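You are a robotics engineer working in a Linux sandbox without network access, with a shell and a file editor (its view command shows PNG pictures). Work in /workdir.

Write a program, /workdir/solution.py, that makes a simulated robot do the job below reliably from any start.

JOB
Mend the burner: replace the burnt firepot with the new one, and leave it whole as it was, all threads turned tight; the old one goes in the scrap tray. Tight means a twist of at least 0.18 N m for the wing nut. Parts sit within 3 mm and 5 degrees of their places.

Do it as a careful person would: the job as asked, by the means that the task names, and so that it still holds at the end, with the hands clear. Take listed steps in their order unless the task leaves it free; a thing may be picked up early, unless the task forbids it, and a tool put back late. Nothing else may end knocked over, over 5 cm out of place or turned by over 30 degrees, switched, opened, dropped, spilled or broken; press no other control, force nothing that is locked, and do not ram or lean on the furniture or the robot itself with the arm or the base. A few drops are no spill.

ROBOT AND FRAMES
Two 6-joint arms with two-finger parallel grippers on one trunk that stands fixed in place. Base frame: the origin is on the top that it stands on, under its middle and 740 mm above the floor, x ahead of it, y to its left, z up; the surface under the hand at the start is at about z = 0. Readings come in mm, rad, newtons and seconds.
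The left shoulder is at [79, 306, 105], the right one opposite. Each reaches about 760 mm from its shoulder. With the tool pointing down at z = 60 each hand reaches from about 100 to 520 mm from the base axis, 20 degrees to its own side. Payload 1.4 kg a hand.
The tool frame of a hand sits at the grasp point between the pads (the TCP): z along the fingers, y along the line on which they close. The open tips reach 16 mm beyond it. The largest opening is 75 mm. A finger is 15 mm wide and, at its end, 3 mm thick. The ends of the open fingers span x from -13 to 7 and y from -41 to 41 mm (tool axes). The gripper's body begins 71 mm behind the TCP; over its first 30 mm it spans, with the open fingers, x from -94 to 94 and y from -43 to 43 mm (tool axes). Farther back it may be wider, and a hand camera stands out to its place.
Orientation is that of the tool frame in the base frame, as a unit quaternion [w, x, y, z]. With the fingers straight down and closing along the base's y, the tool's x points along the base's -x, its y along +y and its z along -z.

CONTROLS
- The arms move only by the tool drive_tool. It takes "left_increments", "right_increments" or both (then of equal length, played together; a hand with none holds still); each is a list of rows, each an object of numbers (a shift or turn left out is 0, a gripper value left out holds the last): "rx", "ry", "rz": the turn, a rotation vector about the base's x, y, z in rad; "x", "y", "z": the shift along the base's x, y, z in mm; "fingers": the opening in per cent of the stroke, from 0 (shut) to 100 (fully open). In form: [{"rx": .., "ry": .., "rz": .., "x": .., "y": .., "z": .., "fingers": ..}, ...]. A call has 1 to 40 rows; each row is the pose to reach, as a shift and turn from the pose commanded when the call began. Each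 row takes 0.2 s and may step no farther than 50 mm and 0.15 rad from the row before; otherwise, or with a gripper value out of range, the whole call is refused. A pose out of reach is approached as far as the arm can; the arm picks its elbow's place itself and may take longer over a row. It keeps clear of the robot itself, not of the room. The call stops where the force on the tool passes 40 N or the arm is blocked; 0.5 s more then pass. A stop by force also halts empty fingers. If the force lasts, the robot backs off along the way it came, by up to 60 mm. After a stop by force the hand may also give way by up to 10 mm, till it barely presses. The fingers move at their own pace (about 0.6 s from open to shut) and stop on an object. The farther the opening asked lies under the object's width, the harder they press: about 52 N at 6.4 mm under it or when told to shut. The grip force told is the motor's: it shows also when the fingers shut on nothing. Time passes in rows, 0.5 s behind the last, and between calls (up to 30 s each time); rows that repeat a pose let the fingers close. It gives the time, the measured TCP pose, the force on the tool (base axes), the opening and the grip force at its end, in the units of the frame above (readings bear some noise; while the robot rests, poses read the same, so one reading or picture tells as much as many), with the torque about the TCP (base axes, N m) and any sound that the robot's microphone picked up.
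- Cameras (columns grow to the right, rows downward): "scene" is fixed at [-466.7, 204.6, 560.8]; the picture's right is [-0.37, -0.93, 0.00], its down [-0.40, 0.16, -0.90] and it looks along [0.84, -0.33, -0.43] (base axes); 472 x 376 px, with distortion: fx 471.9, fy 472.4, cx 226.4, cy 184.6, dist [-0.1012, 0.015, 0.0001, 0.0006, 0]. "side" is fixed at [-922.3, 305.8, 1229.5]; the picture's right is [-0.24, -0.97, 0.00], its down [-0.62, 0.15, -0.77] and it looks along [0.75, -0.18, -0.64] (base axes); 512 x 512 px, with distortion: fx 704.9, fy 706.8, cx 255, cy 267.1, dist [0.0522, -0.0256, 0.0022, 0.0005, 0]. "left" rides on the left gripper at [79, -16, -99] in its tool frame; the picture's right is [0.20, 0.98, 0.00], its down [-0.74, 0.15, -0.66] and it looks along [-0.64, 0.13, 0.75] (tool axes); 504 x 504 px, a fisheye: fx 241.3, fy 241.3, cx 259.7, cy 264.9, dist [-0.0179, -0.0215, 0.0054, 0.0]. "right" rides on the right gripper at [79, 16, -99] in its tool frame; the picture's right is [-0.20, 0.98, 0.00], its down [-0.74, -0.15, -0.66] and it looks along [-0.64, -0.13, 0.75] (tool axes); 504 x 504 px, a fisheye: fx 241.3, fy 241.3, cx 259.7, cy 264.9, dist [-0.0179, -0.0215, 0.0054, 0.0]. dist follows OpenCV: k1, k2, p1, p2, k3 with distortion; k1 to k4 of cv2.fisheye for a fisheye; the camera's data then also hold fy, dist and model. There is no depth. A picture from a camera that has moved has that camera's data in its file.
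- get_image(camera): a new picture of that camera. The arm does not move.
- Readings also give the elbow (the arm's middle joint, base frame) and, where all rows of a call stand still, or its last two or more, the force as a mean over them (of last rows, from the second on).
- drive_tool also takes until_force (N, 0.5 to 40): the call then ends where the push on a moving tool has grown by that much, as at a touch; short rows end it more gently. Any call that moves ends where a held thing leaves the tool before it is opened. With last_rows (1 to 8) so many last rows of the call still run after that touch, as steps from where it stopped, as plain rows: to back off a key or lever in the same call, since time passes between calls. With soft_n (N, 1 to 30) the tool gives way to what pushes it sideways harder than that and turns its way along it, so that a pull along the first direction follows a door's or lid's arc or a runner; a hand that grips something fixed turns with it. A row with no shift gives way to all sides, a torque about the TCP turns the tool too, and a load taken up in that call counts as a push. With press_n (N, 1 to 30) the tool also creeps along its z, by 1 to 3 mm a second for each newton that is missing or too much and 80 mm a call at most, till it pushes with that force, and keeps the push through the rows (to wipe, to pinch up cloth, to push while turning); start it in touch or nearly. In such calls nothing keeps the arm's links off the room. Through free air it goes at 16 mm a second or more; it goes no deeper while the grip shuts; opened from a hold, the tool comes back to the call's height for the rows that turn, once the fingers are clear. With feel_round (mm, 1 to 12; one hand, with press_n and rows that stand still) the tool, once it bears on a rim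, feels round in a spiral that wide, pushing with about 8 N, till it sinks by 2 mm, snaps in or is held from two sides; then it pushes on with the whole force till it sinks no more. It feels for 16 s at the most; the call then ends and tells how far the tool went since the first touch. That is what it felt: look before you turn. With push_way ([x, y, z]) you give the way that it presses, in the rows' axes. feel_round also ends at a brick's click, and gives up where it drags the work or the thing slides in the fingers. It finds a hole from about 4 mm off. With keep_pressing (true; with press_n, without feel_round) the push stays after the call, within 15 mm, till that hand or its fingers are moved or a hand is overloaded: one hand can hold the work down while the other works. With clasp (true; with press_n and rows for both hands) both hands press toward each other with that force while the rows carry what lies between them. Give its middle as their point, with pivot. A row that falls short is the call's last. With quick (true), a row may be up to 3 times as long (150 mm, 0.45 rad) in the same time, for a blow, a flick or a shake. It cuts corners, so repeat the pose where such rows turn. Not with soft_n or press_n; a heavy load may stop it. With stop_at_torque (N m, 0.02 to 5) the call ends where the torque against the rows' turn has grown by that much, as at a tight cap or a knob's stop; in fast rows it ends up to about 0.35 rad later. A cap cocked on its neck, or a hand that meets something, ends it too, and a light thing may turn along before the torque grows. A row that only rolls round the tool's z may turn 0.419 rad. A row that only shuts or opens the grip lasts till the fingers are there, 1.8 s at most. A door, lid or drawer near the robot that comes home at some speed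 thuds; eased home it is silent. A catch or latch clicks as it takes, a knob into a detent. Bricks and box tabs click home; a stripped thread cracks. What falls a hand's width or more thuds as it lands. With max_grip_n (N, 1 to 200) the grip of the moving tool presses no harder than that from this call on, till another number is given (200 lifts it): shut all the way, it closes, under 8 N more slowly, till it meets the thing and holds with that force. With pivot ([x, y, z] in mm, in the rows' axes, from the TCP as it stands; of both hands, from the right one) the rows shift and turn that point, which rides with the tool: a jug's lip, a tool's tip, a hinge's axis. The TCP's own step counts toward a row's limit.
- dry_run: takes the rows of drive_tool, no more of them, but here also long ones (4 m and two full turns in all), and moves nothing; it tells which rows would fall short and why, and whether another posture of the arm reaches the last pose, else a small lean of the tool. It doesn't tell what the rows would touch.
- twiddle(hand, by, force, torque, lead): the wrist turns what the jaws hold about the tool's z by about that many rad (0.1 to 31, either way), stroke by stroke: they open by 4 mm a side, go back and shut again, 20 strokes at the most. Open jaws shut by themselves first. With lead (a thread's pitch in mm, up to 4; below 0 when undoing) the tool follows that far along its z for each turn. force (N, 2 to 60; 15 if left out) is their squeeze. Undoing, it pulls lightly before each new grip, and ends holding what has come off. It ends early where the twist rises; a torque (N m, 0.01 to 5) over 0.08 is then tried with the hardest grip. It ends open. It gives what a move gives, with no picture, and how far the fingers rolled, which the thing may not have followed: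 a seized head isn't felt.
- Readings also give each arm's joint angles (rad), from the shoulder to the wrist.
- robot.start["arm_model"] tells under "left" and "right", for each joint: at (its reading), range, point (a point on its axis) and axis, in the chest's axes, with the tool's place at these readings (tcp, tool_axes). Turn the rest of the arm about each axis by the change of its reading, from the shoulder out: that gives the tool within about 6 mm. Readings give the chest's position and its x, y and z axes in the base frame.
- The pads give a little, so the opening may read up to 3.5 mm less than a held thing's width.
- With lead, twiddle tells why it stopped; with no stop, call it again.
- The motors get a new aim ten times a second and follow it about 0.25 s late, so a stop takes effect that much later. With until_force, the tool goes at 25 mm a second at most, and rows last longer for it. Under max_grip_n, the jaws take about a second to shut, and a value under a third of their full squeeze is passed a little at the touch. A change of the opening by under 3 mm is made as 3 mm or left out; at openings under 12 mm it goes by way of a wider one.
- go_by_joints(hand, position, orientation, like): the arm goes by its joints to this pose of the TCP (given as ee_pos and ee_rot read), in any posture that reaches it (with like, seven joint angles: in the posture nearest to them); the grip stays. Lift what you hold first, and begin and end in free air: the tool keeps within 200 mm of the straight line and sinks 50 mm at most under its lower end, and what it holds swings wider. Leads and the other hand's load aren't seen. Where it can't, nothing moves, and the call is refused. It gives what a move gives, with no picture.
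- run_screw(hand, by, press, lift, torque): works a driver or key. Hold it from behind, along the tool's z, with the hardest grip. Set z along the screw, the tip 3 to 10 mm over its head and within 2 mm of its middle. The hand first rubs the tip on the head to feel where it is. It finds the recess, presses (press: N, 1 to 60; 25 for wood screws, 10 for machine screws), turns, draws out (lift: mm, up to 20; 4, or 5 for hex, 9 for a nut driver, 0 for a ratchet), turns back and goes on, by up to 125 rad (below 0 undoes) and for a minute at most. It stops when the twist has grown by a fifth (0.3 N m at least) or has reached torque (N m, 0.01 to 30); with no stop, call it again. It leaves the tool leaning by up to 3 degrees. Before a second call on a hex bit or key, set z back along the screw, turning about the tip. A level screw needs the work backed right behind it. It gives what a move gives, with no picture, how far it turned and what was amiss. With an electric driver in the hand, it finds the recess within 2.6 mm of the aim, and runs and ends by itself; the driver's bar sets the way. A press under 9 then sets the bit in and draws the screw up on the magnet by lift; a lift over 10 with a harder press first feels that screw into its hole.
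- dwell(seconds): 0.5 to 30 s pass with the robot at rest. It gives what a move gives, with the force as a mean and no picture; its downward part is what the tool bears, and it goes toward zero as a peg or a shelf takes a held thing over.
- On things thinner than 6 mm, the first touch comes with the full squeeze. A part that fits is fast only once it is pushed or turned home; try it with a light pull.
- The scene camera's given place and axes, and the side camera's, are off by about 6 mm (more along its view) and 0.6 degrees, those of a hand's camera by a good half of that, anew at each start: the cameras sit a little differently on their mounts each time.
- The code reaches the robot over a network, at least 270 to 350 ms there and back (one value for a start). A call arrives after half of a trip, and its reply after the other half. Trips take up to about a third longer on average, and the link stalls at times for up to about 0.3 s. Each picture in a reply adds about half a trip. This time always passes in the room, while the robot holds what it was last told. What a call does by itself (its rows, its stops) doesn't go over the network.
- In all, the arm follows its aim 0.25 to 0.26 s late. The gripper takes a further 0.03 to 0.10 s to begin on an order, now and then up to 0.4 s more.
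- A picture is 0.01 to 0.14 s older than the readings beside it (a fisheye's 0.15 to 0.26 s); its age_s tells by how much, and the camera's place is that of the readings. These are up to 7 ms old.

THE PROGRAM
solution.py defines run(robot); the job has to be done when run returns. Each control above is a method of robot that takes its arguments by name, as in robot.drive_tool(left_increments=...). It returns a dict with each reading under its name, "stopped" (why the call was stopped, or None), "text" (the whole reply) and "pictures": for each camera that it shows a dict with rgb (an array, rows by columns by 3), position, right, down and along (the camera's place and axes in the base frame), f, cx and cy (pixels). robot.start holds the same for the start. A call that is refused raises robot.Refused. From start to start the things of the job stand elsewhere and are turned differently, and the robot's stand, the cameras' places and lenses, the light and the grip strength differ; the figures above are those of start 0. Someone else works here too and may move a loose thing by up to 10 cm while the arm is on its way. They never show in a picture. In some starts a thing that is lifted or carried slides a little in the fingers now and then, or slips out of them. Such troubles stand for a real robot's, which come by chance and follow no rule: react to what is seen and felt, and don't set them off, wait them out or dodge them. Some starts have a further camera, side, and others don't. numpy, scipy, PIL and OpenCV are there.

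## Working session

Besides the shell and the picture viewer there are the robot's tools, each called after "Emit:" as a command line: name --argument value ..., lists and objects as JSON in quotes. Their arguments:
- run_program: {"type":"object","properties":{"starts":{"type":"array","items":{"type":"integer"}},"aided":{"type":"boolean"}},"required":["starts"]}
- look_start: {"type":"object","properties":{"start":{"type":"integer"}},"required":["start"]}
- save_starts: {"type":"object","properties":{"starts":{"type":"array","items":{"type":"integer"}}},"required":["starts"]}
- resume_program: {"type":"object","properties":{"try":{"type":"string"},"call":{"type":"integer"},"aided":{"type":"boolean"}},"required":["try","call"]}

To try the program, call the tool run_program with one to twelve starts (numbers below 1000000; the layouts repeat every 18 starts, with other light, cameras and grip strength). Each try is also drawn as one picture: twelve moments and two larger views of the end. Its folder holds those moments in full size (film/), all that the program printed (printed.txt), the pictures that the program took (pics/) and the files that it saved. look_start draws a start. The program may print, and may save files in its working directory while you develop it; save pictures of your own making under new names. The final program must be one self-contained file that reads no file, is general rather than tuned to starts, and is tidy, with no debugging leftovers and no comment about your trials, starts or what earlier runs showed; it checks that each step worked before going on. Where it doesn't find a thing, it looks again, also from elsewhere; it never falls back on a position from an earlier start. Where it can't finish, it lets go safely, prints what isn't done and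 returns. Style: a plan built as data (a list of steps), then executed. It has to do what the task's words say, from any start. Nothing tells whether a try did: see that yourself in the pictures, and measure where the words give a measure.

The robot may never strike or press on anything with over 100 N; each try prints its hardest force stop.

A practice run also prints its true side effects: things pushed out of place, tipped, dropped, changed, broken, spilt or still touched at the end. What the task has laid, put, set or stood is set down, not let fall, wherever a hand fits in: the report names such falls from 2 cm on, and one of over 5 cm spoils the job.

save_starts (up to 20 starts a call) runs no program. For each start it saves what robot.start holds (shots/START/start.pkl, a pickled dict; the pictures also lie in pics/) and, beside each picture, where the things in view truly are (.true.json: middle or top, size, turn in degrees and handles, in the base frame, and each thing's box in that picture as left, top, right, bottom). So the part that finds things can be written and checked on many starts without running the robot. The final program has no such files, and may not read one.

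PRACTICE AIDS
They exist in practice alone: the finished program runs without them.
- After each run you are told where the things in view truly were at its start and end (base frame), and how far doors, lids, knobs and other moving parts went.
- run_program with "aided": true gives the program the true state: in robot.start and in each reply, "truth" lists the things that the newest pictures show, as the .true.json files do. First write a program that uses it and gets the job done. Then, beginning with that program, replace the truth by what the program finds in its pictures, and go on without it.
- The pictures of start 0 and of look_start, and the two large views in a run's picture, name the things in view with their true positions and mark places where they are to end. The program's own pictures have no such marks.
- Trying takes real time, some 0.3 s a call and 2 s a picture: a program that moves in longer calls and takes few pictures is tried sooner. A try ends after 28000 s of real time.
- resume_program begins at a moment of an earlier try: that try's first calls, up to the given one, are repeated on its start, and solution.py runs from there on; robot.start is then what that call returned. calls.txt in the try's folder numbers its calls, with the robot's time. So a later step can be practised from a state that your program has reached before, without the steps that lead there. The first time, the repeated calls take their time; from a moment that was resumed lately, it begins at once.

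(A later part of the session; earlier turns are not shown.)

```bash
cd /workdir && cat src/e_hand.py src/f_room.py
```

```text
# ---------------------------------------------------------------- what is known

class Trouble(Exception):
    """A step didn't go as planned."""


class Belief:
    """A Kalman filter; its users each own a part of the mean."""

    def __init__(self):
        self.mean, self.cover = np.zeros(0), np.zeros((0, 0))

    def add(self, spread):
        self.mean = np.r_[self.mean, np.zeros(len(spread))]
        self.cover = block_diag(self.cover, np.diag(np.square(spread)))
        return np.arange(len(self.mean))[-len(spread):]

    def loosen(self, part, spread):
        self.cover[part, part] += np.square(spread)

    def fade(self, part, keep, spread):
        """Forget a share of what is known of a part whose own spread is given."""
        self.mean[part] *= keep
        self.cover[part] *= keep
        self.cover[:, part] *= keep
        self.loosen(part, np.multiply(spread, np.sqrt(1 - keep ** 2)))

    def reset(self, part, mean, spread):
        self.fade(part, 0.0, spread)
        self.mean[part] = mean

    def slope(self, pose_at, part):
        """How a pose that depends on this part of the mean changes with it."""
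        pose, slope = pose_at(self.mean), np.zeros((6, len(self.mean)))
        for i in part:
            slope[:, i] = apart(pose, pose_at(self.mean + 1e-4 * (np.arange(len(self.mean)) == i))) * 1e4
        return slope

    def surprise(self, slope, off, noise):
        return off @ np.linalg.solve(slope @ self.cover @ slope.T + noise, off)

    def learn(self, slope, off, noise):
        gain = self.cover @ slope.T @ np.linalg.inv(slope @ self.cover @ slope.T + noise)
        self.mean = self.mean + gain @ off
        self.cover = self.cover - gain @ slope @ self.cover
        self.cover = (self.cover + self.cover.T) / 2


# ---------------------------------------------------------------- one arm, its hand and its camera

FRICTION = np.array([0.0045, 0.0095, 0.0095, 0.005, 0.006, 0.007])
BACKLASH = np.array([0.003, 0.0008, 0.0005, 0.001, 0.0013, 0.001])
JITTER = np.array([0.6] * 3 + [0.002] * 3)
ERRORS = np.r_[np.radians([1.3, 1.1, 1.0, 1.8, 1.6, 2.5]), 1.0, 0.6, 1.2, [0.003] * 3]
STROKE = 75.0


def paced(count):
    """Shares of a way for rows that start and end gently; none is longer than 1 / count."""
    steps = np.r_[0.4, 0.75, np.ones(max(count - 2, 0)), 0.65, 0.3] if count > 2 else np.ones(count)
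    return np.cumsum(steps) / steps.sum()


class Hand:
    """Moves one arm and keeps an estimate of where its fingers truly are.

    The shared belief holds what sets the true tool apart from the read one: an offset for each joint,
    a fixed step at the tool, and a step that changes with the posture. A second filter follows what sets
    the readings apart from the commands: an error of the remembered command, and each joint's sag."""

    def __init__(self, robot, side, belief):
        self.robot, self.side, self.belief = robot, side, belief
        self.linkage = Linkage(robot.start, side)
        self.geared = self.linkage.angles(robot.start[side + "_joint angles"])
        self.take(robot.start)
        self.command = self.linkage.tool(self.angles)
        self.opening = self.gap
        self.load = None
        self.mount = inv(self.command) @ Picture(robot.start["pictures"][side]).pose
        self.part = belief.add(np.r_[ERRORS, JITTER])
        belief.mean[self.part[[2, 3, 6]]] = -0.01, 0.015, -0.7
        self.lag = Belief()
        self.slip, self.sag = self.lag.add([2] * 3 + [0.008] * 3), self.lag.add(0.3 * FRICTION)

    def take(self, reply):
        self.reply = reply
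        self.angles = self.linkage.angles(reply[self.side + "_joint angles"])
        self.geared = np.clip(self.geared, self.angles - BACKLASH, self.angles + BACKLASH)
        self.force = np.array(reply[self.side + "_force"], float)
        self.torque = np.array(reply[self.side + "_ft_torque"], float)
        self.gap = float(reply[self.side + "_finger_gap"])

    def pose_at(self, mean, angles=None):
        errors = mean[self.part]
        angles = self.geared if angles is None else angles
        return nudged(self.linkage.tool(angles + errors[:6]), errors[6:12] + errors[12:])

    @property
    def tool(self):
        return self.pose_at(self.belief.mean)

    def solve(self, pose):
        """The readings at which the tool truly has this pose, and their distance from the joints' ends."""
        errors = self.belief.mean[self.part]
        angles, stretch = self.linkage.solve(pose @ inv(nudged(np.eye(4), errors[6:12] + errors[12:])))
        angles = angles - errors[:6]
        return angles, min(self.linkage.room(angles), stretch)

    def leaning(self, pose, most=1.0, room=0.04):
        """The pose, leant outward as little as is needed to reach it."""
        about = np.cross(unit((pose[:3, 3] - self.linkage.foot[:3, 3]) * [1, 1, 0]), UP)
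        for lean in np.arange(0, most + 0.01, 0.02):
            leant = frame(pose[:3, 3], turn(about * lean) @ pose[:3, :3])
            if self.solve(leant)[1] > room:
                return leant
        return pose

    def balls(self, angles, opening=None, load=None):
        """Middles and radii of the balls that cover arm, fingers and load, at one posture or an array of them."""
        fingers = FINGER_BALLS + [0, (self.gap if opening is None else opening) / 2, 0, 0]
        at_tool = np.vstack([fingers, fingers * [1, -1, 1, 1]] + ([] if load is None else [load]))
        balls = np.vstack([ARM_BALLS, np.c_[np.full(len(at_tool), 6), at_tool]])
        return self.linkage.balls(angles + self.belief.mean[self.part[:6]], balls), balls[:, 4]

    # -- moving

    def aims(self, goals):
        """Joint aims that lead past these goals by the joints' friction, and the readings expected at the end."""
        sag = self.lag.mean[self.sag]
        last, lead = self.angles, self.linkage.solve(self.command)[0] + sag - self.angles
        lead = np.clip(lead, -1.4 * FRICTION, 1.4 * FRICTION)
        aims, geared = [], self.geared
        for goal in goals:
            moving, way = np.abs(goal - geared) > 0.0012, np.sign(goal - geared)
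            lead = np.where(moving, way * FRICTION, lead * 0.5)
            geared, last = np.where(moving, goal, geared), np.where(moving, goal + way * BACKLASH, last)
            aims.append(np.clip(last + lead - sag, self.linkage.low + 0.004, self.linkage.high - 0.004))
        return aims, last

    def send(self, poses, opening=None, quick=False, **options):
        """Command these poses, one to a row where the step allows it; tells why the call stopped, or None."""
        rows, last = [], self.command
        for pose in poses:
            step = apart(last, pose)
            count = int(max(norm(step[:3]) / 49, norm(step[3:]) / 0.147) / (3 if quick else 1)) + 1
            rows += [between(last, pose, (k + 1) / count) for k in range(count)]
            last = pose
        if opening is not None:
            self.opening = opening
        if quick:
            options["quick"] = True
        before = self.angles
        for first in range(0, len(rows), 40):
            increments = []
            for pose in rows[first:first + 40]:
                step = np.r_[pose[:3, 3] - self.command[:3, 3], turn_of(pose[:3, :3] @ self.command[:3, :3].T)]
                increments.append(dict(zip(("x", "y", "z", "rx", "ry", "rz"), map(float, step))))
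                if opening is not None:
                    increments[-1]["fingers"] = float(np.clip(100 * opening / STROKE, 0, 100))
            self.take(self.robot.drive_tool(**{self.side + "_increments": increments}, **options))
            self.command = pose
            if self.reply["stopped"] or "press_n" in options:
                self.command = self.linkage.tool(self.angles - self.lag.mean[self.sag])
                self.lag.loosen(self.slip, [4] * 3 + [0.02] * 3)
                break
        moved = np.abs(self.angles - before) @ [1, 1, 1, 0.5, 0.5, 0.3]
        self.belief.fade(self.part[12:], np.exp(-np.sqrt(20 * moved)), JITTER)
        self.belief.loosen(self.part[:12], 0.08 * np.sqrt(moved) * ERRORS)
        return self.reply["stopped"]

    def drive(self, goals, opening=None, free=True, wait=0, **options):
        """Lead the readings along joint goals; in free air, learn from where they end."""
        aims, expected = self.aims(goals)
        stopped = self.send([self.command] * wait + list(self.linkage.tool(np.array(aims))), opening, **options)
        if free and not stopped:
            slope = self.lag.slope(lambda mean: self.linkage.tool(aims[-1] + mean[self.sag]), self.sag)[:, self.sag]
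            slope = np.c_[np.linalg.inv(slope), np.eye(6)]
            off, noise = self.angles - expected, np.diag((0.6 * FRICTION) ** 2)
            self.lag.loosen(self.slip, [0.2] * 3 + [0.0005] * 3)
            self.lag.loosen(self.sag, 0.08 * FRICTION)
            if self.lag.surprise(slope, off, noise) > 30:
                self.lag.loosen(self.slip, [2] * 3 + [0.008] * 3)
            self.lag.learn(slope, off, noise)
            self.command = nudged(self.command, self.lag.mean[self.slip])
            self.lag.mean[self.slip] = 0
        return stopped

    def line(self, pose, step=30.0, origin=None):
        """Joint goals along the straight way to a pose."""
        origin = self.tool if origin is None else origin
        way = apart(origin, pose)
        count = int(max(norm(way[:3]) / step, norm(way[3:]) / 0.11)) + 1
        return [self.solve(between(origin, pose, share))[0] for share in paced(count)]

    def arc(self, origin, goal, step=42.0, swing=0.25):
        """Joint goals along the even turn of all joints from one posture to another."""
        poses = self.linkage.tool(np.linspace(origin, goal, 9))
        steps = np.array([apart(a, b) for a, b in zip(poses, poses[1:])]) * 8
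        count = max(np.linalg.norm(steps[:, :3], axis=1).max() / step, np.linalg.norm(steps[:, 3:], axis=1).max() / swing)
        return [origin + (goal - origin) * share for share in paced(int(count) + 1)]

    def reach(self, pose, within=1.0, step=30.0, opening=None, tries=4):
        """Go straight to a pose through free air, and trim till the tool is within so many mm of it."""
        for attempt in range(tries):
            off = apart(self.tool, pose)
            if opening is None and norm(off[:3]) < within and norm(off[3:]) < 0.007 * max(within, 1.3):
                break
            if self.drive(self.line(pose, step), opening):
                raise Trouble("the hand was stopped: %s" % self.reply["stopped"])
            opening = None
        return norm(apart(self.tool, pose)[:3])

    def grip(self, opening, **options):
        return self.send([self.command] * 2, opening, **options)

    # -- looking

    def frame_picture(self, data):
        """A picture of this hand's camera, tied to the posture and the opening at which it was taken."""
        picture, angles = Picture(data), self.geared
        picture.part = self.part
        picture.pose_at = lambda mean: self.pose_at(mean, angles) @ self.mount
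        picture.fingers = finger_shape(self.gap)
        picture.hand = self
        return picture

    def look(self):
        return self.frame_picture(self.robot.get_image(camera=self.side)["pictures"][self.side])

    def find_mount(self, picture):
        """Set the camera's place on the hand from the fingers in its picture."""
        fit = locate(picture, picture.fingers, inv(self.mount), doubt(3.5, 0.2, self.mount[:3, 3]), reach=18)
        if fit.share > 0.6:
            self.mount = inv(fit.pose)
        return fit.share
# ---------------------------------------------------------------- the things and the room between them

def hold(height, yaw, lean):
    """The tool's pose in a thing's frame when its pads meet at this height of the thing."""
    return frame((0, 0, height), spin(yaw) @ DOWN @ turn([0, lean, 0])) @ frame((0, 0, -PAD))


class Thing:
    """Something that stands on the table, or is carried by a holder: a hand or another thing."""

    def __init__(self, name, shape, belief, holder=None, offset=np.eye(4), margin=0.0):
        self.name, self.shape, self.belief, self.margin = name, shape, belief, margin
        self.part = belief.add([1.0, 1.0, 0.01])
        self.holder, self.offset = holder, offset
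        self.found = False
        corners = np.vstack(shape.corners)
        self.low, self.high = corners.min(0), corners.max(0)
        sides = [np.linspace(a, b, int((b - a) / 24) + 2) for a, b in zip(self.low + 2, self.high - 2)]
        self.points = np.array(list(itertools.product(*sides)))

    def pose_at(self, mean):
        return (self.holder.pose_at(mean) if self.holder else flat(*mean[self.part])) @ self.offset

    @property
    def pose(self):
        return self.pose_at(self.belief.mean)

    @property
    def known(self):
        return self.holder.known if isinstance(self.holder, Thing) else self.found or self.holder is not None

    def stands(self, pose, spread=(3, 3, 0.05)):
        """Note that it now stands on the table at about this pose."""
        self.holder, self.offset, self.found = None, np.eye(4), True
        self.belief.reset(self.part, [pose[0, 3], pose[1, 3], yaw_of(pose)], spread)

    def load(self, offset):
        """Balls that cover it in the tool's frame."""
        return np.c_[carry(offset, self.points), np.full(len(self.points), 3.0)]

    def distance(self, points):
        """About how far these points lie from it."""
        local = carry(inv(self.pose), points).astype(np.float32)
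        outside = np.linalg.norm(np.maximum(np.maximum(self.low - local, local - self.high), 0), axis=-1)
        close = outside < 110
        inner = [(local[close] @ planes[:, :3].T + planes[:, 3]).max(-1) for planes in self.shape.solids]
        outside[close] = np.where(outside[close] > 0, np.maximum(np.min(inner, 0), outside[close]), np.min(inner, 0))
        return outside - self.margin


def high_posture(swing, roll=0.0, shoulder=-0.1):
    """The hand well above all things, leaning outward."""
    return np.array([swing, shoulder, -0.55 - shoulder, -0.08, 0.0, roll])


class Room:
    """Finds ways for the arms past the things and past each other."""

    def __init__(self, hands, things):
        self.hands, self.things = hands, things
        self.random = np.random.default_rng(0)

    def other(self, hand):
        return self.hands[hand is self.hands[0]]

    def rest(self, hand):
        return high_posture(0.15 * np.sign(hand.linkage.foot[1, 3]), shoulder=-0.35)

    def clearance(self, hand, angles, opening=None, load=None, near=None, parked=True):
        """The least gap at each posture. With near, fingers and load may touch the table and these things."""
        middles, radii = hand.balls(angles, opening, load)
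        arm = np.arange(len(radii)) < len(ARM_BALLS)
        gaps = np.where(arm | (near is None), middles[..., 2] - radii, np.inf)
        for thing in self.things:
            if thing.known and not isinstance(thing.holder, Hand):
                chosen = (arm if near and thing in near else np.ones_like(arm)) & (np.arange(len(arm)) > 1)
                gaps[..., chosen] = np.minimum(gaps[..., chosen], thing.distance(middles[..., chosen, :]) - radii[chosen])
        other = self.other(hand)
        theirs, sizes = other.balls(self.rest(other) if parked else other.angles)
        far = np.linalg.norm(middles[..., None, :] - theirs[1:len(ARM_BALLS) + 16:2], axis=-1)
        gaps = np.minimum(gaps, (far - sizes[1:len(ARM_BALLS) + 16:2]).min(-1) - radii - 25)
        own = np.linalg.norm(middles[..., 13:, None, :] - middles[..., None, :4, :], axis=-1) - radii[:4]
        return np.minimum(gaps.min(-1), (own.min(-1) - radii[13:]).min(-1))

    def effort(self, hand, poses, opening, load=None, near=()):
        """How awkward it is to work at these tool poses; infinite where one is out of reach or blocked."""
        postures, room = [], np.inf
        for pose in poses:
            angles, left = hand.solve(pose)
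            if left < 0.015:
                return np.inf
            postures.append(angles)
            room = min(room, left)
        gap = self.clearance(hand, np.array(postures), opening, load, near).min()
        return np.inf if gap < -8 else 25 * max(0.1 - room, 0) + (max(22 - gap, 0) / 9) ** 2

    def way(self, hand, goal, parked=True):
        """Postures from here to the goal, joined by even turns of the joints, and the least gap on the way."""
        origin = hand.angles
        load = hand.load.load(hand.load.offset) if hand.load else None
        shares = np.linspace(0, 1, 17)[1:, None]

        def judge(vias):
            ends = np.concatenate([np.tile(origin, (len(vias), 1, 1)), vias, np.tile(goal, (len(vias), 1, 1))], 1)
            steps = np.diff(ends, axis=1)
            postures = ends[:, :-1, None] + steps[:, :, None] * shares
            gaps = self.clearance(hand, postures, load=load, parked=parked)
            lengths = np.linalg.norm(steps * [350, 350, 300, 220, 150, 80], axis=-1)
            costs = (lengths * (1 + (np.maximum(28 - gaps, 0) / 9) ** 3).mean(-1)).sum(-1)
            best = costs.argmin()
            return vias[best], costs[best], gaps[best].min()

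        def lifted(angles, height):
            return hand.solve(hand.leaning(raised(hand.pose_at(hand.belief.mean, angles), height)))[0]

        direct = np.linspace(origin, goal, 4)[1:3]
        seeds = [direct] + [[lifted(origin, a), lifted(goal, b)] for a, b in itertools.product((15, 50, 120), repeat=2)]
        seeds += [[high_posture(q[0], q[5], shoulder) for q in (origin, goal)] for shoulder in (-0.1, -0.5)]
        limits = hand.linkage.low + 0.04, hand.linkage.high - 0.04
        vias, cost, gap = judge(np.clip(seeds, *limits))
        for spread in (0.3, 0.2, 0.2, 0.1, 0.1, 0.05):
            if gap > 20 or cost < 1.15 * norm((goal - origin) * [350, 350, 300, 220, 150, 80]):
                break
            tries = vias + self.random.normal(0, spread, (40, 2, 6)) * self.random.random((40, 2, 1)) * [1, 1, 1, 1, 0.6, 2]
            tries[0] = vias
            vias, cost, gap = judge(np.clip(tries, *limits))
        return ([] if np.abs(vias - direct).max() < 0.03 else list(vias)) + [goal], gap

    def travel(self, hand, goal, opening=None, parked=True):
        """Move a hand to a posture, after the other one has gone to its rest."""
        other = self.other(hand)
        if parked and np.abs(other.angles - self.rest(other)).max() > 0.08:
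            self.travel(other, self.rest(other), parked=False)
        if opening is not None and abs(opening - hand.opening) > 1:
            hand.grip(opening)
        postures, gap = self.way(hand, goal, parked)
        ends = self.clearance(hand, np.array([hand.angles, goal]), parked=parked,
                              load=hand.load.load(hand.load.offset) if hand.load else None)
        if gap < min(0, ends.min()) - 6:
            raise Trouble("there is no free way for the %s arm" % hand.side)
        pace = (26.0, 0.14) if hand.load else (42.0, 0.25)
        goals = [g for a, b in zip([hand.angles] + postures, postures) for g in hand.arc(a, b, *pace)]
        stopped = hand.drive(goals, quick=hand.load is None)
        if stopped:
            raise Trouble("the %s arm was stopped: %s" % (hand.side, stopped))
```

```bash
cd /workdir && cat src/exp7.py src/rec.py
```

```text
np.set_printoptions(precision=1,suppress=True,linewidth=170)
def tr(r,name): return [t for t in r.get('truth',[]) if t['name']==name and 'centre' in t]
def run(robot):
    robot=Recorder(robot,REPLAY)
    try: Exp(robot).go()
    except Trouble as e: print('TROUBLE',e)
    finally: robot.save()
class Exp:
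    def __init__(s,robot):
        s.robot=robot; s.belief=B=Belief(); s.hands=[Hand(robot,k,B) for k in ('left','right')]; s.lines=[]
        s.burner=Thing('burner base',base_shape(),B)
        s.old=Thing('burnt firepot',pot_shape(),B,s.burner,frame((0,0,22)))
        s.bar=Thing('baffle bar',bar_shape(),B,s.burner,frame((0,0,82)))
        s.nuts=[Thing('wing nut',nut_shape(),B,s.burner,frame((x,0,87))) for x in (-68,68)]
        s.new=Thing('new firepot',pot_shape(),B); s.tray=Thing('scrap tray',tray_shape(),B); s.leaf=Thing('leaflet',leaflet_shape(),B,margin=10)
        s.stand=Thing('stand',stand_shape(),B); s.stand.stands(np.eye(4))
        s.shard=Thing('white tile shard',Shape().solid(block(63,33,0,17)),B)
        s.things=[s.burner,s.old,s.bar,*s.nuts,s.new,s.tray,s.leaf,s.stand,s.shard]
        s.room=Room(s.hands,s.things)
        for t,k in ((s.old,(40,54,45)),(s.new,(40,54,45)),(s.bar,(10,28,20)),(s.nuts[0],(8.3,14,18)),(s.nuts[1],(8.3,14,18))): t.gz,t.width,t.rise=k
        for t in (s.burner,s.new,s.tray,s.leaf,s.shard): s.truly(t,robot.start)
    def note(s,*a):
        open('notes.txt','a').write(' '.join(map(str,(len(s.robot.log)-1,s.robot.log[-1][2].get('t'))+a))+'\n')
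    def true_pose(s,t,r=None):
        r=r or s.robot.log[-1][2]; c=tr(r,t.name)
        if not c: return None
        c=min(c,key=lambda k:norm(np.array(k['centre'])-t.pose[:3,3]))
        T=flat(c['centre'][0],c['centre'][1],np.radians(c['yaw']),c['foot_top_z'][0])
        return T@frame((0,-15,0)) if t is s.burner else T
    def truly(s,t,r=None):
        T=s.true_pose(t,r)
        if T is not None and (not t.found or norm(T[:2,3]-t.pose[:2,3])>12): s.note('placed by truth',t.name,T[:3,3]); t.stands(T,(2,2,.03))
    def tell(s,t):
        c=tr(s.robot.log[-1][2],t.name); c=min(c,key=lambda k:norm(np.array(k['centre'])-t.pose[:3,3])) if c else {}
        return t.name,c.get('centre'),c.get('yaw'),c.get('tilt'),c.get('foot_top_z'),'est',t.pose[:3,3],round(np.degrees(yaw_of(t.pose)),1)
    def observe(s,p,t):
        B=s.belief; shape=Shape().add(t.shape); cam=p.pose_at(B.mean)
        screens=[(p.fingers,inv(p.hand.mount),1.5)]
        for k in s.things:
            if k.holder is t and k in (s.old,s.new): shape.add(pot_shape(),k.offset)
            elif k.holder is t and k is s.bar: shape.add(k.shape,k.offset)
            elif k is not t and k.known and k not in (s.stand,s.shard): screens.append((k.shape,inv(cam)@k.pose,1.0))
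        view=lambda m: inv(p.pose_at(m))@t.pose_at(m)
        B.loosen(t.part,[.2,.2,.002])
        guess=view(B.mean); slope=B.slope(view,np.r_[p.part,t.part]); cover=slope@B.cover@slope.T; sp=np.sqrt(np.diag(cover))
        mid=(0,0,t.high[2]*.7); loose=4*cover+doubt(1.5,.6,mid)
        fits=[locate(p,shape,nudged(guess,[0,0,0,0,0,y]),loose,screens,reach=int(np.clip(6+4*sp[:3].max(),8,70))) for y in ([0] if sp[5]<.03 else np.radians([0,-4,4,-8,8,-12,12]))]
        f=max(fits,key=lambda f:f.merit); off=apart(guess,f.pose); ok=f.share>.45 and f.count>(50 if t is s.burner else 15)
        if ok: B.learn(slope,off,4*f.cover+doubt(.1,.05,mid))
        s.note('see',t.name,ok,round(f.share,2),round(f.count),off*[1,1,1,57,57,57]); return ok
    def sight(s,h,t):
        p=h.look()
        if t is not s.burner and t.holder is None: s.truly(t)
        if t is s.burner: s.truly(t)
        s.observe(p,t if t.holder is None else t.holder)
        if h.load: s.note('held',*s.tell(h.load))
    def state(s,h,tag):
        T=inv(s.burner.pose)@h.tool
        s.note(tag,h.reply['stopped'],T[:3,3],round(np.degrees(yaw_of(T@frame(axes=DOWN))),1),'F',h.force,'Tz',h.torque[2],'gap',h.gap,[l for l in h.reply['text'].split('\n') if 'sound' in l or 'hear' in l or 'microph' in l])
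    def grasps(s,t,most): return [(abs(l)*3,hold(t.gz,y,l)) for y in (0,np.pi) for l in np.radians([0,8,-8,16,-16,24,-24,35,-35,45,-45,55,-55]) if abs(l)<=most]
    def opening(s,t): return min(75,t.width+26)
    def near(s,t): return [t]+([s.burner]+[k for k in s.things if k.holder is s.burner] if t.holder is s.burner else [])
    def pick_effort(s,h,t,g): return s.room.effort(h,[t.pose@g,raised(t.pose@g,t.rise)],s.opening(t),near=s.near(t))
    def put_effort(s,h,t,g,T,near): return s.room.effort(h,[T@g,raised(T@g,t.rise)],s.opening(t),t.load(inv(g)),near=[t]+near)
    def above(s,h,pose,up): return h.solve(h.leaning(raised(pose,up)))[0]
    def pick(s,h,t,g):
        for k in range(3):
            s.room.travel(h,s.above(h,t.pose@g,t.rise+25),s.opening(t)); was=t.pose; s.sight(h,t)
            if norm(was[:3,3]-t.pose[:3,3])<10: break
        h.reach(raised(t.pose@g,t.rise),2); s.sight(h,t)
        h.reach(t.pose@g,1,15); s.sight(h,t); h.reach(t.pose@g,1); h.grip(0); s.state(h,'shut')
        t.offset=inv(h.tool)@t.pose; t.offset[1,3]=0; t.holder=h; h.load=t
        h.drive(h.line(raised(h.tool,t.rise),10),free=False); s.state(h,'lifted'); h.look(); s.note(*s.tell(t))
        h.drive(h.line(h.leaning(raised(h.tool,25)),15))
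    def put(s,h,t,target,support,stops=(8,)):
        goal=lambda: target()@inv(t.offset)
        s.room.travel(h,s.above(h,goal(),t.rise+25))
        s.sight(h,support) if support else h.look()
        for z in stops:
            h.reach(raised(goal(),z),.7,15)
            if support: s.sight(h,support); h.reach(raised(goal(),z),.7)
        s.state(h,'over')
        for z in sorted({stops[-1]-8,0,-3},reverse=True):
            h.drive(h.line(raised(goal(),z),5),free=False); s.state(h,'down %d'%z)
            if h.tool[2,3]-goal()[2,3]-z>6: break
        h.look(); s.note('set',*s.tell(t))
        if h.tool[2,3]-goal()[2,3]>4: raise Trouble('stuck')
        h.drive(h.line(raised(h.tool,.3)),free=False)
        T=t.pose; h.grip(s.opening(t)); h.load=None
        if support: t.holder=support; t.offset=inv(support.pose)@target()
        else: t.stands(T,(1.5,1.5,.1))
        h.reach(raised(h.tool,t.rise),3,15); h.look(); s.note('left',*s.tell(t))
        h.reach(h.leaning(raised(h.tool,25)),5); s.sight(h,t)
    def spots(s,t,h):
        c=s.burner.pose[:3,3]; g=np.array([[x,y,10] for x in range(150,560,25) for y in range(-500,501,25)],float)
        d=np.min([k.distance(g) for k in s.things if k.known and k.holder is None and k is not t],0)
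        g=g[d>norm(t.high[:2])+45]; g=g[np.argsort(np.linalg.norm(g-c,axis=1)+.5*np.linalg.norm(g-h.linkage.foot[:3,3],axis=1))]
        return [flat(x,y,a) for x,y,_ in g[:160:2] for a in np.radians(np.arange(0,360,45))]
    def park(s,h,t):
        g=inv(t.offset); opts=[]
        for i,T in enumerate(s.spots(t,h)):
            opts.append((s.put_effort(h,t,g,T,[])+i*.004+abs(h.solve(T@g)[0][5]-h.angles[5])*.3,i,T))
            if min(opts)[0]<i*.004: break
        e,_,T=min(opts); s.note('park',e,T[:3,3]); t.by=h
        if e==np.inf: raise Trouble('no spot')
        s.put(h,t,lambda:T,None); s.tour(h,t)
    def tour(s,h,t):
        for roll,d,z in ((-1.6,0,90),(1.6,20,110),(0,40,70)):
            for lean in (0,.15,.3):
                P=t.pose; b=np.arctan2(*(P[:3,3]-h.linkage.foot[:3,3])[1::-1])
                G=frame((P[0,3],P[1,3],t.high[2]+z),spin(b+roll)@DOWN)@frame((-d,0,0)); G=h.leaning(G)
            if s.room.effort(h,[G],75)<5: s.room.travel(h,h.solve(G)[0],75); s.sight(h,t)
    def move(s,t,targets,support,near,stops,most=.45,relay=True):
        opts=[]
        for h in s.hands:
            for c,g in s.grasps(t,most if support is s.burner or t.holder is s.burner else 1):
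                e=s.pick_effort(h,t,g)
                if e<np.inf: opts+=[(c+e+s.put_effort(h,t,g,support.pose@T,near)+(h is not s.last),len(opts)+i,h,g,T) for i,T in enumerate(targets)]
        e,_,h,g,T=min(opts) if opts else (np.inf,)*5
        s.note('move',t.name,e)
        if e==np.inf: raise Trouble('needs a relay')
        s.last=h; s.pick(h,t,g); s.put(h,t,lambda:support.pose@T,support,stops)
    def at(s,n,z,yaw,g): return s.burner.pose@flat(n.x,0,yaw,z)@g
    def sweep(s,h,n,g,z0,z1,a,b,count): return [h.solve(s.at(n,z0+(z1-z0)*k,a+(b-a)*k,g))[0] for k in paced(count)]
    def plan_strokes(s,n,hands,grasps):
        opts=[]
        for h in hands:
            b=np.arctan2(*(s.at(n,0,0,np.eye(4))[:3,3]-h.linkage.foot[:3,3])[1::-1])-yaw_of(s.burner.pose)
            for c,g in grasps:
                for d in (0,-.2,.2,-.35,.35):
                    lo=b+d-np.pi/2-yaw_of(g@frame(axes=DOWN))
                    e=s.room.effort(h,[s.at(n,z,lo+a,g) for a in np.linspace(0,np.pi,9) for z in (87,101)],55,near=s.things[:6])
                    opts.append((e+c+abs(d)+(h is not s.last),len(opts),h,g,lo))
        e,_,h,g,lo=min(opts); s.note('strokes',e,h.side,np.degrees(tilt_of(g@frame(axes=DOWN))),lo); s.last=h
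        if e==np.inf: raise Trouble('cannot turn')
        return h,g,lo
    def undo(s,n):
        n.x=n.offset[0,3]; n.grasps=[(abs(l)*12,hold(n.gz,0,l)) for l in np.radians([0,-4,4,-8,8,-12,12,-16,16])]
        h,g,lo=s.plan_strokes(n,s.hands,n.grasps)
        s.room.travel(h,s.above(h,s.at(n,87,lo+np.pi/2,g),60),55); s.sight(h,s.burner)
        s.room.travel(h,s.above(h,s.at(n,87,lo+np.pi,g),45),55); s.sight(h,s.burner)
        h,g,lo=s.plan_strokes(n,[h],n.grasps)
        a=lo+(-lo)%np.pi; z=87.; total=0
        s.room.travel(h,s.above(h,s.at(n,87,a,g),40)); s.sight(h,s.burner); h.reach(s.at(n,z+14,a,g),1.5); s.sight(h,s.burner)
        for k in range(20):
            h.reach(s.at(n,z,a,g),1.2,10,tries=2)
            if k%3==0: s.sight(h,s.burner); h.reach(s.at(n,z,a,g),1.2,10,tries=1); s.note(*s.tell(n))
            d=lo+np.pi-a; total+=d; z1=87+total/2/np.pi
            h.drive(s.sweep(h,n,g,z,z1,a,lo+np.pi,int(d/(.1 if k==0 else .3))+1)+s.sweep(h,n,g,z1,z1+8,lo+np.pi,lo+np.pi,2),0,free=False,wait=1,quick=True); z=z1
            rise=h.tool[2,3]-s.at(n,z,lo+np.pi,g)[2,3]; s.state(h,'stroke %d %.0f rise %.1f'%(k,np.degrees(total),rise))
            if rise>4.5: break
            h.drive(s.sweep(h,n,g,z+3,z+3,lo+np.pi,lo,9)+s.sweep(h,n,g,z+3,z,lo,lo,1),55,wait=1,quick=True); a=lo
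        n.total=total; n.holder=h; n.offset=inv(g); h.load=n
        h.drive(h.line(h.leaning(raised(h.tool,25)),10)); h.look(); s.note(*s.tell(n)); s.park(h,n)
    def screw(s,n,limit):
        h,g,lo=s.plan_strokes(n,[n.by],n.grasps); hi=lo+np.pi
        gs=[g,frame(axes=spin(np.pi))@g]; k=int(np.argmin([s.pick_effort(h,n,x) for x in gs])); s.pick(h,n,gs[k])
        if k: n.offset=n.offset@frame(axes=spin(np.pi))
        g1=inv(n.offset); s.note('offset',apart(g,g1)*[1,1,1,57,57,57])
        s.room.travel(h,s.above(h,s.at(n,95,hi,g1),30)); s.sight(h,s.burner)
        h.reach(s.at(n,103,hi,g1),1); s.sight(h,s.burner); h.reach(s.at(n,98,hi,g1),.6); s.sight(h,s.burner); h.reach(s.at(n,98,hi,g1),.6)
        for z in (95,93,90): h.drive(s.sweep(h,n,g1,z,z,hi,hi,1),free=False); s.state(h,'onto %d'%z); s.note(*s.tell(n))
        h.drive(s.sweep(h,n,g1,90,89.5,hi,lo,22),free=False); s.state(h,'first'); s.note(*s.tell(n))
        h.drive(s.sweep(h,n,g1,93,101,lo,lo,2),free=False); rise=h.tool[2,3]-s.at(n,93,lo,g1)[2,3]; s.state(h,'pull rise %.1f'%rise)
        if rise>4.5: raise Trouble('not engaged')
        h.load=None; n.holder=s.burner; n.offset=frame((n.x,0,90)); z=93; total=np.pi
        for k in range(1,18):
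            h.drive(s.sweep(h,n,g,z+3,z+3,lo,hi,9)+s.sweep(h,n,g,z+3,z,hi,hi,1),55,wait=1,quick=True)
            if k%3==1: s.sight(h,s.burner); s.note(*s.tell(n))
            h.reach(s.at(n,z,hi,g),1.2,10,tries=2); z1=max(87,z-.5)
            if k<10:
                h.drive(s.sweep(h,n,g,z,z1,hi,lo,11),0,free=False,wait=1,quick=True); s.state(h,'stroke %d'%k)
            else:
                h.grip(0); a=hi; done=False
                while a>lo+.01:
                    b=max(lo,a-(np.radians(2) if abs(h.torque[2])>.14 and a<hi else np.radians(10)))
                    h.drive(s.sweep(h,n,g,z1,z1,a,b,2),free=False); a=b; s.state(h,'slow %d %.0f'%(k,np.degrees(hi-a))); 
                    if abs(h.torque[2])>.14: s.note(*s.tell(n))
                    if abs(h.torque[2])>limit or h.reply['stopped']: done=True; break
                if done: break
            z=z1
        h.grip(50); s.state(h,'open'); h.reach(raised(h.tool,20),3); s.sight(h,s.burner); s.note(*s.tell(n)); h.reach(h.leaning(raised(h.tool,20)),5)
        n.offset=frame((n.x,0,87))
    def go(s):
        R=s.room; s.last=None
        for h in s.hands: s.note('mount',h.find_mount(h.frame_picture(s.robot.start['pictures'][h.side])))
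        for h in s.hands: R.travel(h,R.rest(h),parked=False); h.look(); s.note(*s.tell(s.leaf))
        c=s.burner.pose[:3,3]; h=min(s.hands,key=lambda h:norm(h.linkage.foot[:3,3]-c)); b=np.arctan2(*(c-h.linkage.foot[:3,3])[1::-1])
        for roll in (1.9,-1.9): R.travel(h,high_posture(b,roll)); s.sight(h,s.burner)
        for n in s.nuts: s.undo(n)
        e,_,h,g=min((c+s.pick_effort(s.last,s.bar,g),i,s.last,g) for i,(c,g) in enumerate(s.grasps(s.bar,.3)))
        s.pick(h,s.bar,g); s.park(h,s.bar); s.tour(h,s.burner)
        s.move(s.old,[flat(0,0,a,4) for a in np.radians([0,180,20,200,-20,160])],s.tray,[s.tray],(25,8))
        s.tour(s.last,s.tray); s.tour(h,s.burner); s.tour(s.last,s.new)
        mounted=[s.burner,s.new]
        s.move(s.new,[flat(0,0,a,22) for a in (0,np.pi)],s.burner,mounted,(45,34))
        s.move(s.bar,[flat(0,0,a,82) for a in (0,np.pi)],s.burner,mounted,(25,17))
        key=int(abs(s.robot.start['left_ee_pos'][0])*10)%3
        for n,l in zip(s.nuts,[(.3,.6),(.45,1.0),(.25,2.)][key]): s.note('limit',l); s.screw(n,l)
        R.travel(s.last,R.rest(s.last)); print('done')
import pickle as _pk, time as _tm
class Recorder:
    """Development only: keeps every call and reply; can first play back an earlier log."""
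    def __init__(self, robot, replay=None):
        self.robot=robot; self.Refused=robot.Refused if robot else ValueError; self.old=[]
        if replay:
            self.old=_pk.load(open(replay[0],'rb'))[:replay[1]+1]
        self.start=self.old[0][2] if replay else robot.start
        self.log=[('start',{},self.start)]
    def __getattr__(self,name):
        def call(**k):
            i=len(self.log)
            if i<len(self.old):
                assert self.old[i][0]==name,(i,name,self.old[i][0])
                self.log.append(self.old[i]); return self.old[i][2]
            if self.robot is None: raise SystemExit('end of log')
            r=getattr(self.robot,name)(**k); self.log.append((name,k,r)); return r
        return call
    @property
    def live(self): return len(self.log)>=len(self.old)
    def save(self):
        if self.robot is not None: _pk.dump(self.log,open('log.pkl','wb'))
```

```bash
cd /workdir && cat dev.py fake.py u1.py u7.py t18.py
```

```text
import numpy as np, cv2, json, pickle, glob, sys, time, os
np.set_printoptions(precision=2,suppress=True,linewidth=170)
def load(*names):
    g=globals()
    for n in names: exec(compile(open(f'/workdir/src/{n}.py').read(),n,'exec'),g)
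from scipy.optimize import least_squares
load('a_geom')
def getpic(path):
    d=json.load(open(path[:-4]+'.json')); d['rgb']=cv2.imread(path)[:,:,::-1]
    return Picture(d)
def crop(pic,x,y,w,h,k=3,gam=0.7):
    im=pic.rgb[:,:,::-1]
    im=cv2.copyMakeBorder(im,300,300,300,300,cv2.BORDER_CONSTANT)[y+300:y+h+300,x+300:x+w+300]
    im=(255*(im/255.)**gam).astype(np.uint8)
    return cv2.resize(im,None,fx=k,fy=k,interpolation=cv2.INTER_CUBIC)
def dots(im,uv,x,y,k,col=(0,255,0),r=1):
    for u,v in uv:
        if abs(u)<3000 and abs(v)<3000: cv2.circle(im,(int(round(((u-x+.5)*k-.5)*16)),int(round(((v-y+.5)*k-.5)*16))),int(r*16),col,-1,cv2.LINE_AA,4)
    return im
def overlay(pic,items,w=260,h=190,k=3,at=None,r=1):
    """items: list of (shape, pose in camera frame)"""
    uvs=[pic.pixels(carry(T,s.showing(inv(T)[:3,3])[:,:3])) for s,T in items]
    c=(uvs[0].max(0)+uvs[0].min(0))/2 if at is None else at
    x,y=int(np.clip(c[0],0,504)-w/2),int(np.clip(c[1],0,504)-h/2)
    im=crop(pic,x,y,w,h,k)
    for uv,col in zip(uvs,[(0,255,0),(255,0,255),(255,255,0),(0,0,255),(255,0,0)]*3): dots(im,uv,x,y,k,col,r)
    return im
def grid(ims,n,path='/workdir/pics/z.png'):
    ims=list(ims)
    while len(ims)%n: ims.append(np.zeros_like(ims[0]))
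    cv2.imwrite(path,np.vstack([np.hstack(ims[i:i+n]) for i in range(0,len(ims),n)]))
load('b_fit')
def bundle(build,x0,items,free=None,iters=6,spreads=(1.5,1.2,1,1,.8,.8),verbose=True):
    """items: list of [pic, pose, screens, key]; build(params dict,key)->Shape with stable edge order"""
    P=dict(x0); names=free or list(P)
    for it in range(iters):
        H=np.zeros((len(names),)*2); g=np.zeros(len(names)); cache={}
        for item in items:
            pic,T,scr,key=item[:4]
            if key not in cache:
                s=build(P,key); D=[]
                for n in names:
                    Q=dict(P);Q[n]+=1e-2; s2=build(Q,key)
                    from scipy.spatial import cKDTree
                    _,j=cKDTree(s2.edges[:,:3]).query(s.edges[:,:3])
                    d=(s2.edges[j,:3]-s.edges[:,:3])/1e-2; d[np.linalg.norm(d,axis=1)>5]=0
                    D.append(d)
                cache[key]=(s,np.stack(D,-1),cKDTree(s.edges[:,:3]))
            s,D,tree=cache[key]
            cov=item[4] if len(item)>4 else doubt(20,10)
            g0=item[5] if len(item)>5 else T
            f=settle(pic,s,T,g0,cov,scr,spreads=(spreads[it],)*3); T=item[1]=f.pose
            pts,uv,nr,w=outline(pic,s,T,scr)
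            off,tr=nearest_edges(pic,uv,nr,spreads[it]); h=w*tr/(tr+.15)
            J=np.einsum('ni,nij->nj',nr,slopes(pic,T,pts))
            Jp=np.einsum('nj,njk->nk',J[:,:3],D[tree.query(pts)[1]])
            A=J.T@(J*h[:,None])+np.linalg.inv(cov); Bm=J.T@(Jp*h[:,None])
            H+=Jp.T@(Jp*h[:,None])-Bm.T@np.linalg.solve(A,Bm)
            g+=Jp.T@(h*off)-Bm.T@np.linalg.solve(A,J.T@(h*off)-np.linalg.inv(cov)@apart(g0,T))
        d=np.linalg.solve(H+np.eye(len(names))*2,g)
        for n,v in zip(names,d): P[n]+=v
    if verbose: print({n:(round(float(P[n]),2),round(float(e),2)) for n,e in zip(names,np.sqrt(np.diag(np.linalg.inv(H+1e-3*np.eye(len(names))))))})
    return P
def tool_of(r,h):
    q=r[h+'_ee_rot']; return frame(r[h+'_ee_pos'],Rotation.from_quat(list(q[1:])+list(q[:1])).as_matrix())
load('c_arm','d_models','e_hand')
def whole():
    return base_shape().add(pot_shape(),frame((0,0,22))).add(bar_shape(),frame((0,0,82)))
def truth(r,name):
    t=[t for t in r['truth'] if t['name']==name and 'centre' in t][0]
    return flat(t['centre'][0],t['centre'][1],np.radians(t['yaw']))
def scatter(x,y,c=None,xl=None,yl=None,w=250,h=230,title=''):
    im=np.full((h,w,3),255,np.uint8); xl=xl or (np.min(x),np.max(x)); yl=yl or (np.min(y),np.max(y))
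    X=lambda v:int(np.clip((v-xl[0])/(xl[1]-xl[0]+1e-9),0,1)*(w-11)+5); Y=lambda v:int((1-np.clip((v-yl[0])/(yl[1]-yl[0]+1e-9),0,1))*(h-21)+15)
    cv2.line(im,(X(0),0),(X(0),h),(200,)*3); cv2.line(im,(0,Y(0)),(w,Y(0)),(200,)*3); cv2.rectangle(im,(0,0),(w-1,h-1),(0,0,0))
    for a,b,k in zip(x,y,np.zeros(len(x)) if c is None else np.clip(c,-1,1)): cv2.circle(im,(X(a),Y(b)),2,(int(255*max(-k,0)),int(160*(1-abs(k))),int(255*max(k,0))),-1)
    cv2.putText(im,'%s x%.3g..%.3g y%.2g..%.2g'%(title,*xl,*yl),(3,11),0,.36,(0,0,0)); return im
"""A kinematic stand-in for the robot, to catch plain bugs and check planning without the simulator."""
import pickle,json,sys,time,numpy as np,os
class Fake:
    class Refused(Exception): pass
    def __init__(s,n,G):
        s.G=G; s.start=pickle.load(open(f'/workdir/shots/{n}/start.pkl','rb')); th=[]
        for c in ('scene','side','left','right'):
            for t in json.load(open(f'/workdir/shots/{n}/pics/000_{c}.true.json'))['things']:
                t={k:v for k,v in t.items() if k!='box'}
                if t not in th: th.append(t)
        s.start['truth']=th; s.state={k:v for k,v in s.start.items() if k not in('pictures','truth')}
        s.L={h:G['Linkage'](s.start,h) for h in('left','right')}; s.cmd={h:s.L[h].tool(s.L[h].angles(s.start[h+'_joint angles'])) for h in s.L}
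    def get_image(s,camera): return {'pictures':{camera:s.start['pictures'][camera]}}
    def drive_tool(s,**k):
        G=s.G
        for h in s.L:
            rows=k.get(h+'_increments')
            if not rows: continue
            last=T0=s.cmd[h]; L=s.L[h]; q=L.angles(s.state[h+'_joint angles']); F=G['FRICTION']
            assert 1<=len(rows)<=40
            for w in rows:
                T=G['frame'](T0[:3,3]+[w['x'],w['y'],w['z']],G['turn']([w['rx'],w['ry'],w['rz']])@T0[:3,:3]); d=G['apart'](last,T); m=3 if k.get('quick') else 1
                assert np.linalg.norm(d[:3])<=50*m and np.linalg.norm(d[3:])<=.15*m,d
                a,st=L.solve(T); last=T
                if L.room(a)<-1e-3 or st<-.12: print('out of reach',h,L.room(a),st)
                q=np.clip(q,a-F,a+F)
                if 'fingers' in w: s.state[h+'_finger_gap']=max(w['fingers']*.75,13.5)
            s.cmd[h]=T; s.state[h+'_joint angles']=list(np.insert(q/L.signs+G['JOINT_ZEROS'],2,0)); s.state['t']=round(s.state['t']+len(rows)*.2+.85,1)
        s.state['stopped']=None
        return dict(s.state)
if __name__=='__main__':
    G={}; exec(compile(open('/workdir/solution.py').read(),'solution.py','exec'),G)
    os.makedirs('/tmp/fake/start3',exist_ok=True); os.chdir('/tmp/fake/start3')
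    G['Exp'].observe=lambda *a:True
    for n in map(int,sys.argv[1:]):
        open('notes.txt','w'); t=time.time(); r=Fake(n,G); G['run'](r)
        print(n,round(time.time()-t),[' '.join(x[:5] for x in l.split()[2:6]) for l in open('notes.txt') if l.split()[2] in('strokes','move')])
from dev import *
def logpic(run,i):
    L=logs(run); r=L[i][2]; k=L[i][1].get('camera'); return Picture(r['pictures'][k]),r,k
_l={}
def logs(run):
    if run not in _l: _l[run]=pickle.load(open(f'/workdir/runs/{run}/log.pkl','rb'))
    return _l[run]
def boxcrop(run,i,name,w=200,h=150,k=2.5,gam=.6):
    p,r,c=logpic(run,i); t=[t for t in r['truth'] if t['name']==name and 'centre' in t][0]
    uv=p.pixels(carry(inv(p.pose),[t['centre']]))[0]
    return crop(p,int(uv[0]-w/2),int(uv[1]-h/2),w,h,k,gam)
if __name__=='__main__':
    run='008_start3'
    grid([boxcrop(run,i,'burner base',220,170,2.2) for i in (260,262,264)]+[boxcrop(run,i,'new firepot',121,94,4)[:374,:484] for i in (266,268,270,272,274,276)],3)
from dev import *
F=pickle.load(open('fits8.pkl','rb'))
for f in F: f['pic']=Picture(f['data'])
def scr(f,skip=()):
    s=[(finger_shape(f['gap']),inv(f['mount']),1.5)]
    for k,(T,h) in f['poses'].items():
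        if k!=f['key'] and k not in skip and k[:4] in ('burn','new ','baff','wing'):
            s.append(({'burner base':base_shape,'burnt firepot':pot_shape,'new firepot':pot_shape,'baffle bar':bar_shape}.get(k,nut_shape)(),T,1.5))
    return s
def base(P,key=None):
    s=Shape(2.).solid(block(180,104,0,50))
    s.loop(ring(P['pl'],P['pw'],0,50.2))
    for x in (-68,68):
        s.solid(carry(flat(x,0,P['ha']*np.pi/180),rod(P['hr'],50,82,6)),sharp=.9)
        s.solid(rod(P['sr'],82,P['st'],12)+[x,0,0])
    s.solid(carry(frame((P['tx'],52,P['tz']),turn([-np.pi/2,0,0])),rod(P['tr'],0,P['tl'])))
    return s
if __name__=='__main__':
    fs=[f for f in F if f['name']=='burner base' and f['poses']['burnt firepot'][1]!='burner base' and f['poses']['new firepot'][1]!='burner base']
    items=[[f['pic'],f['poses']['burner base'][0],scr(f),0] for f in fs]
    P=bundle(base,dict(pl=80,pw=44,hr=7.5,ha=0,sr=3,st=95,tx=0,tz=25,tr=16,tl=30),items,free=['pl','pw','hr','sr','st','tx','tz','tr','tl'],spreads=(3,2,1.5,1,1,.8))
    grid([overlay(it[0],[(base(P),it[1])],230,170,2.6,r=.8) for it in items[:9:1]][:6],3)
from dev import *
def table_mask(p):
    g=np.stack(np.meshgrid(np.arange(100,560,8.),np.arange(-320,321,8.),[0.]),-1).reshape(-1,3)
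    P=carry(inv(p.pose),g); uv=p.pixels(P); ok=p.inside(uv)&(P[:,2]>0)
    soft=cv2.GaussianBlur(p.rgb.astype(np.float32),(0,0),0.9)+6
    lg=np.log(soft); hue=np.dstack([lg[...,0]-lg[...,1],lg[...,1]-lg[...,2]]); lum=lg[...,:2].mean(-1)
    if ok.sum()<50: return None
    h=sample(hue,uv[ok]); l=sample(lum,uv[ok]); keep=l>np.log(70)
    h=h[keep];l=l[keep]
    H,ex,ey=np.histogram2d(h[:,0],h[:,1],[np.arange(-.5,1,.02),np.arange(-.5,1.5,.04)],weights=np.hypot(h[:,0],h[:,1])**2)
    H=cv2.GaussianBlur(H,(0,0),1.5); i,j=np.unravel_index(H.argmax(),H.shape); c=np.array([ex[i]+.01,ey[j]+.02])
    near=np.hypot((h[:,0]-c[0])/.06,(h[:,1]-c[1])/.12)<1; L=np.median(l[near])
    return hue-c,lum-L,c,L
ims=[]
for s in (0,1,2,3,4,5,6,7,8,10,11,13):
    log=pickle.load(open(f'runs/007_start{s}/log.pkl','rb'))
    pics=[Picture(r['pictures'][k['camera']]) for n,k,r in log if n=='get_image']
    print(s,[ (np.round(table_mask(p)[2],2).tolist(),int(np.exp(table_mask(p)[3]))) for p in (pics[4],pics[2],pics[13],pics[11],Picture(log[0][2]['pictures']['scene']),Picture(log[0][2]['pictures']['side']))])
    p=pics[4 if s in (0,1,4,7,10,11,13) else 13]; hue,lum,c,L=table_mask(p)
    v=np.dstack([128+lum*60,128+hue[...,1]*200,128+hue[...,0]*500]).clip(0,255).astype(np.uint8)
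    ims+=[crop(p,0,0,504,260,1,.8),v[:260]]
grid(ims,4)
```

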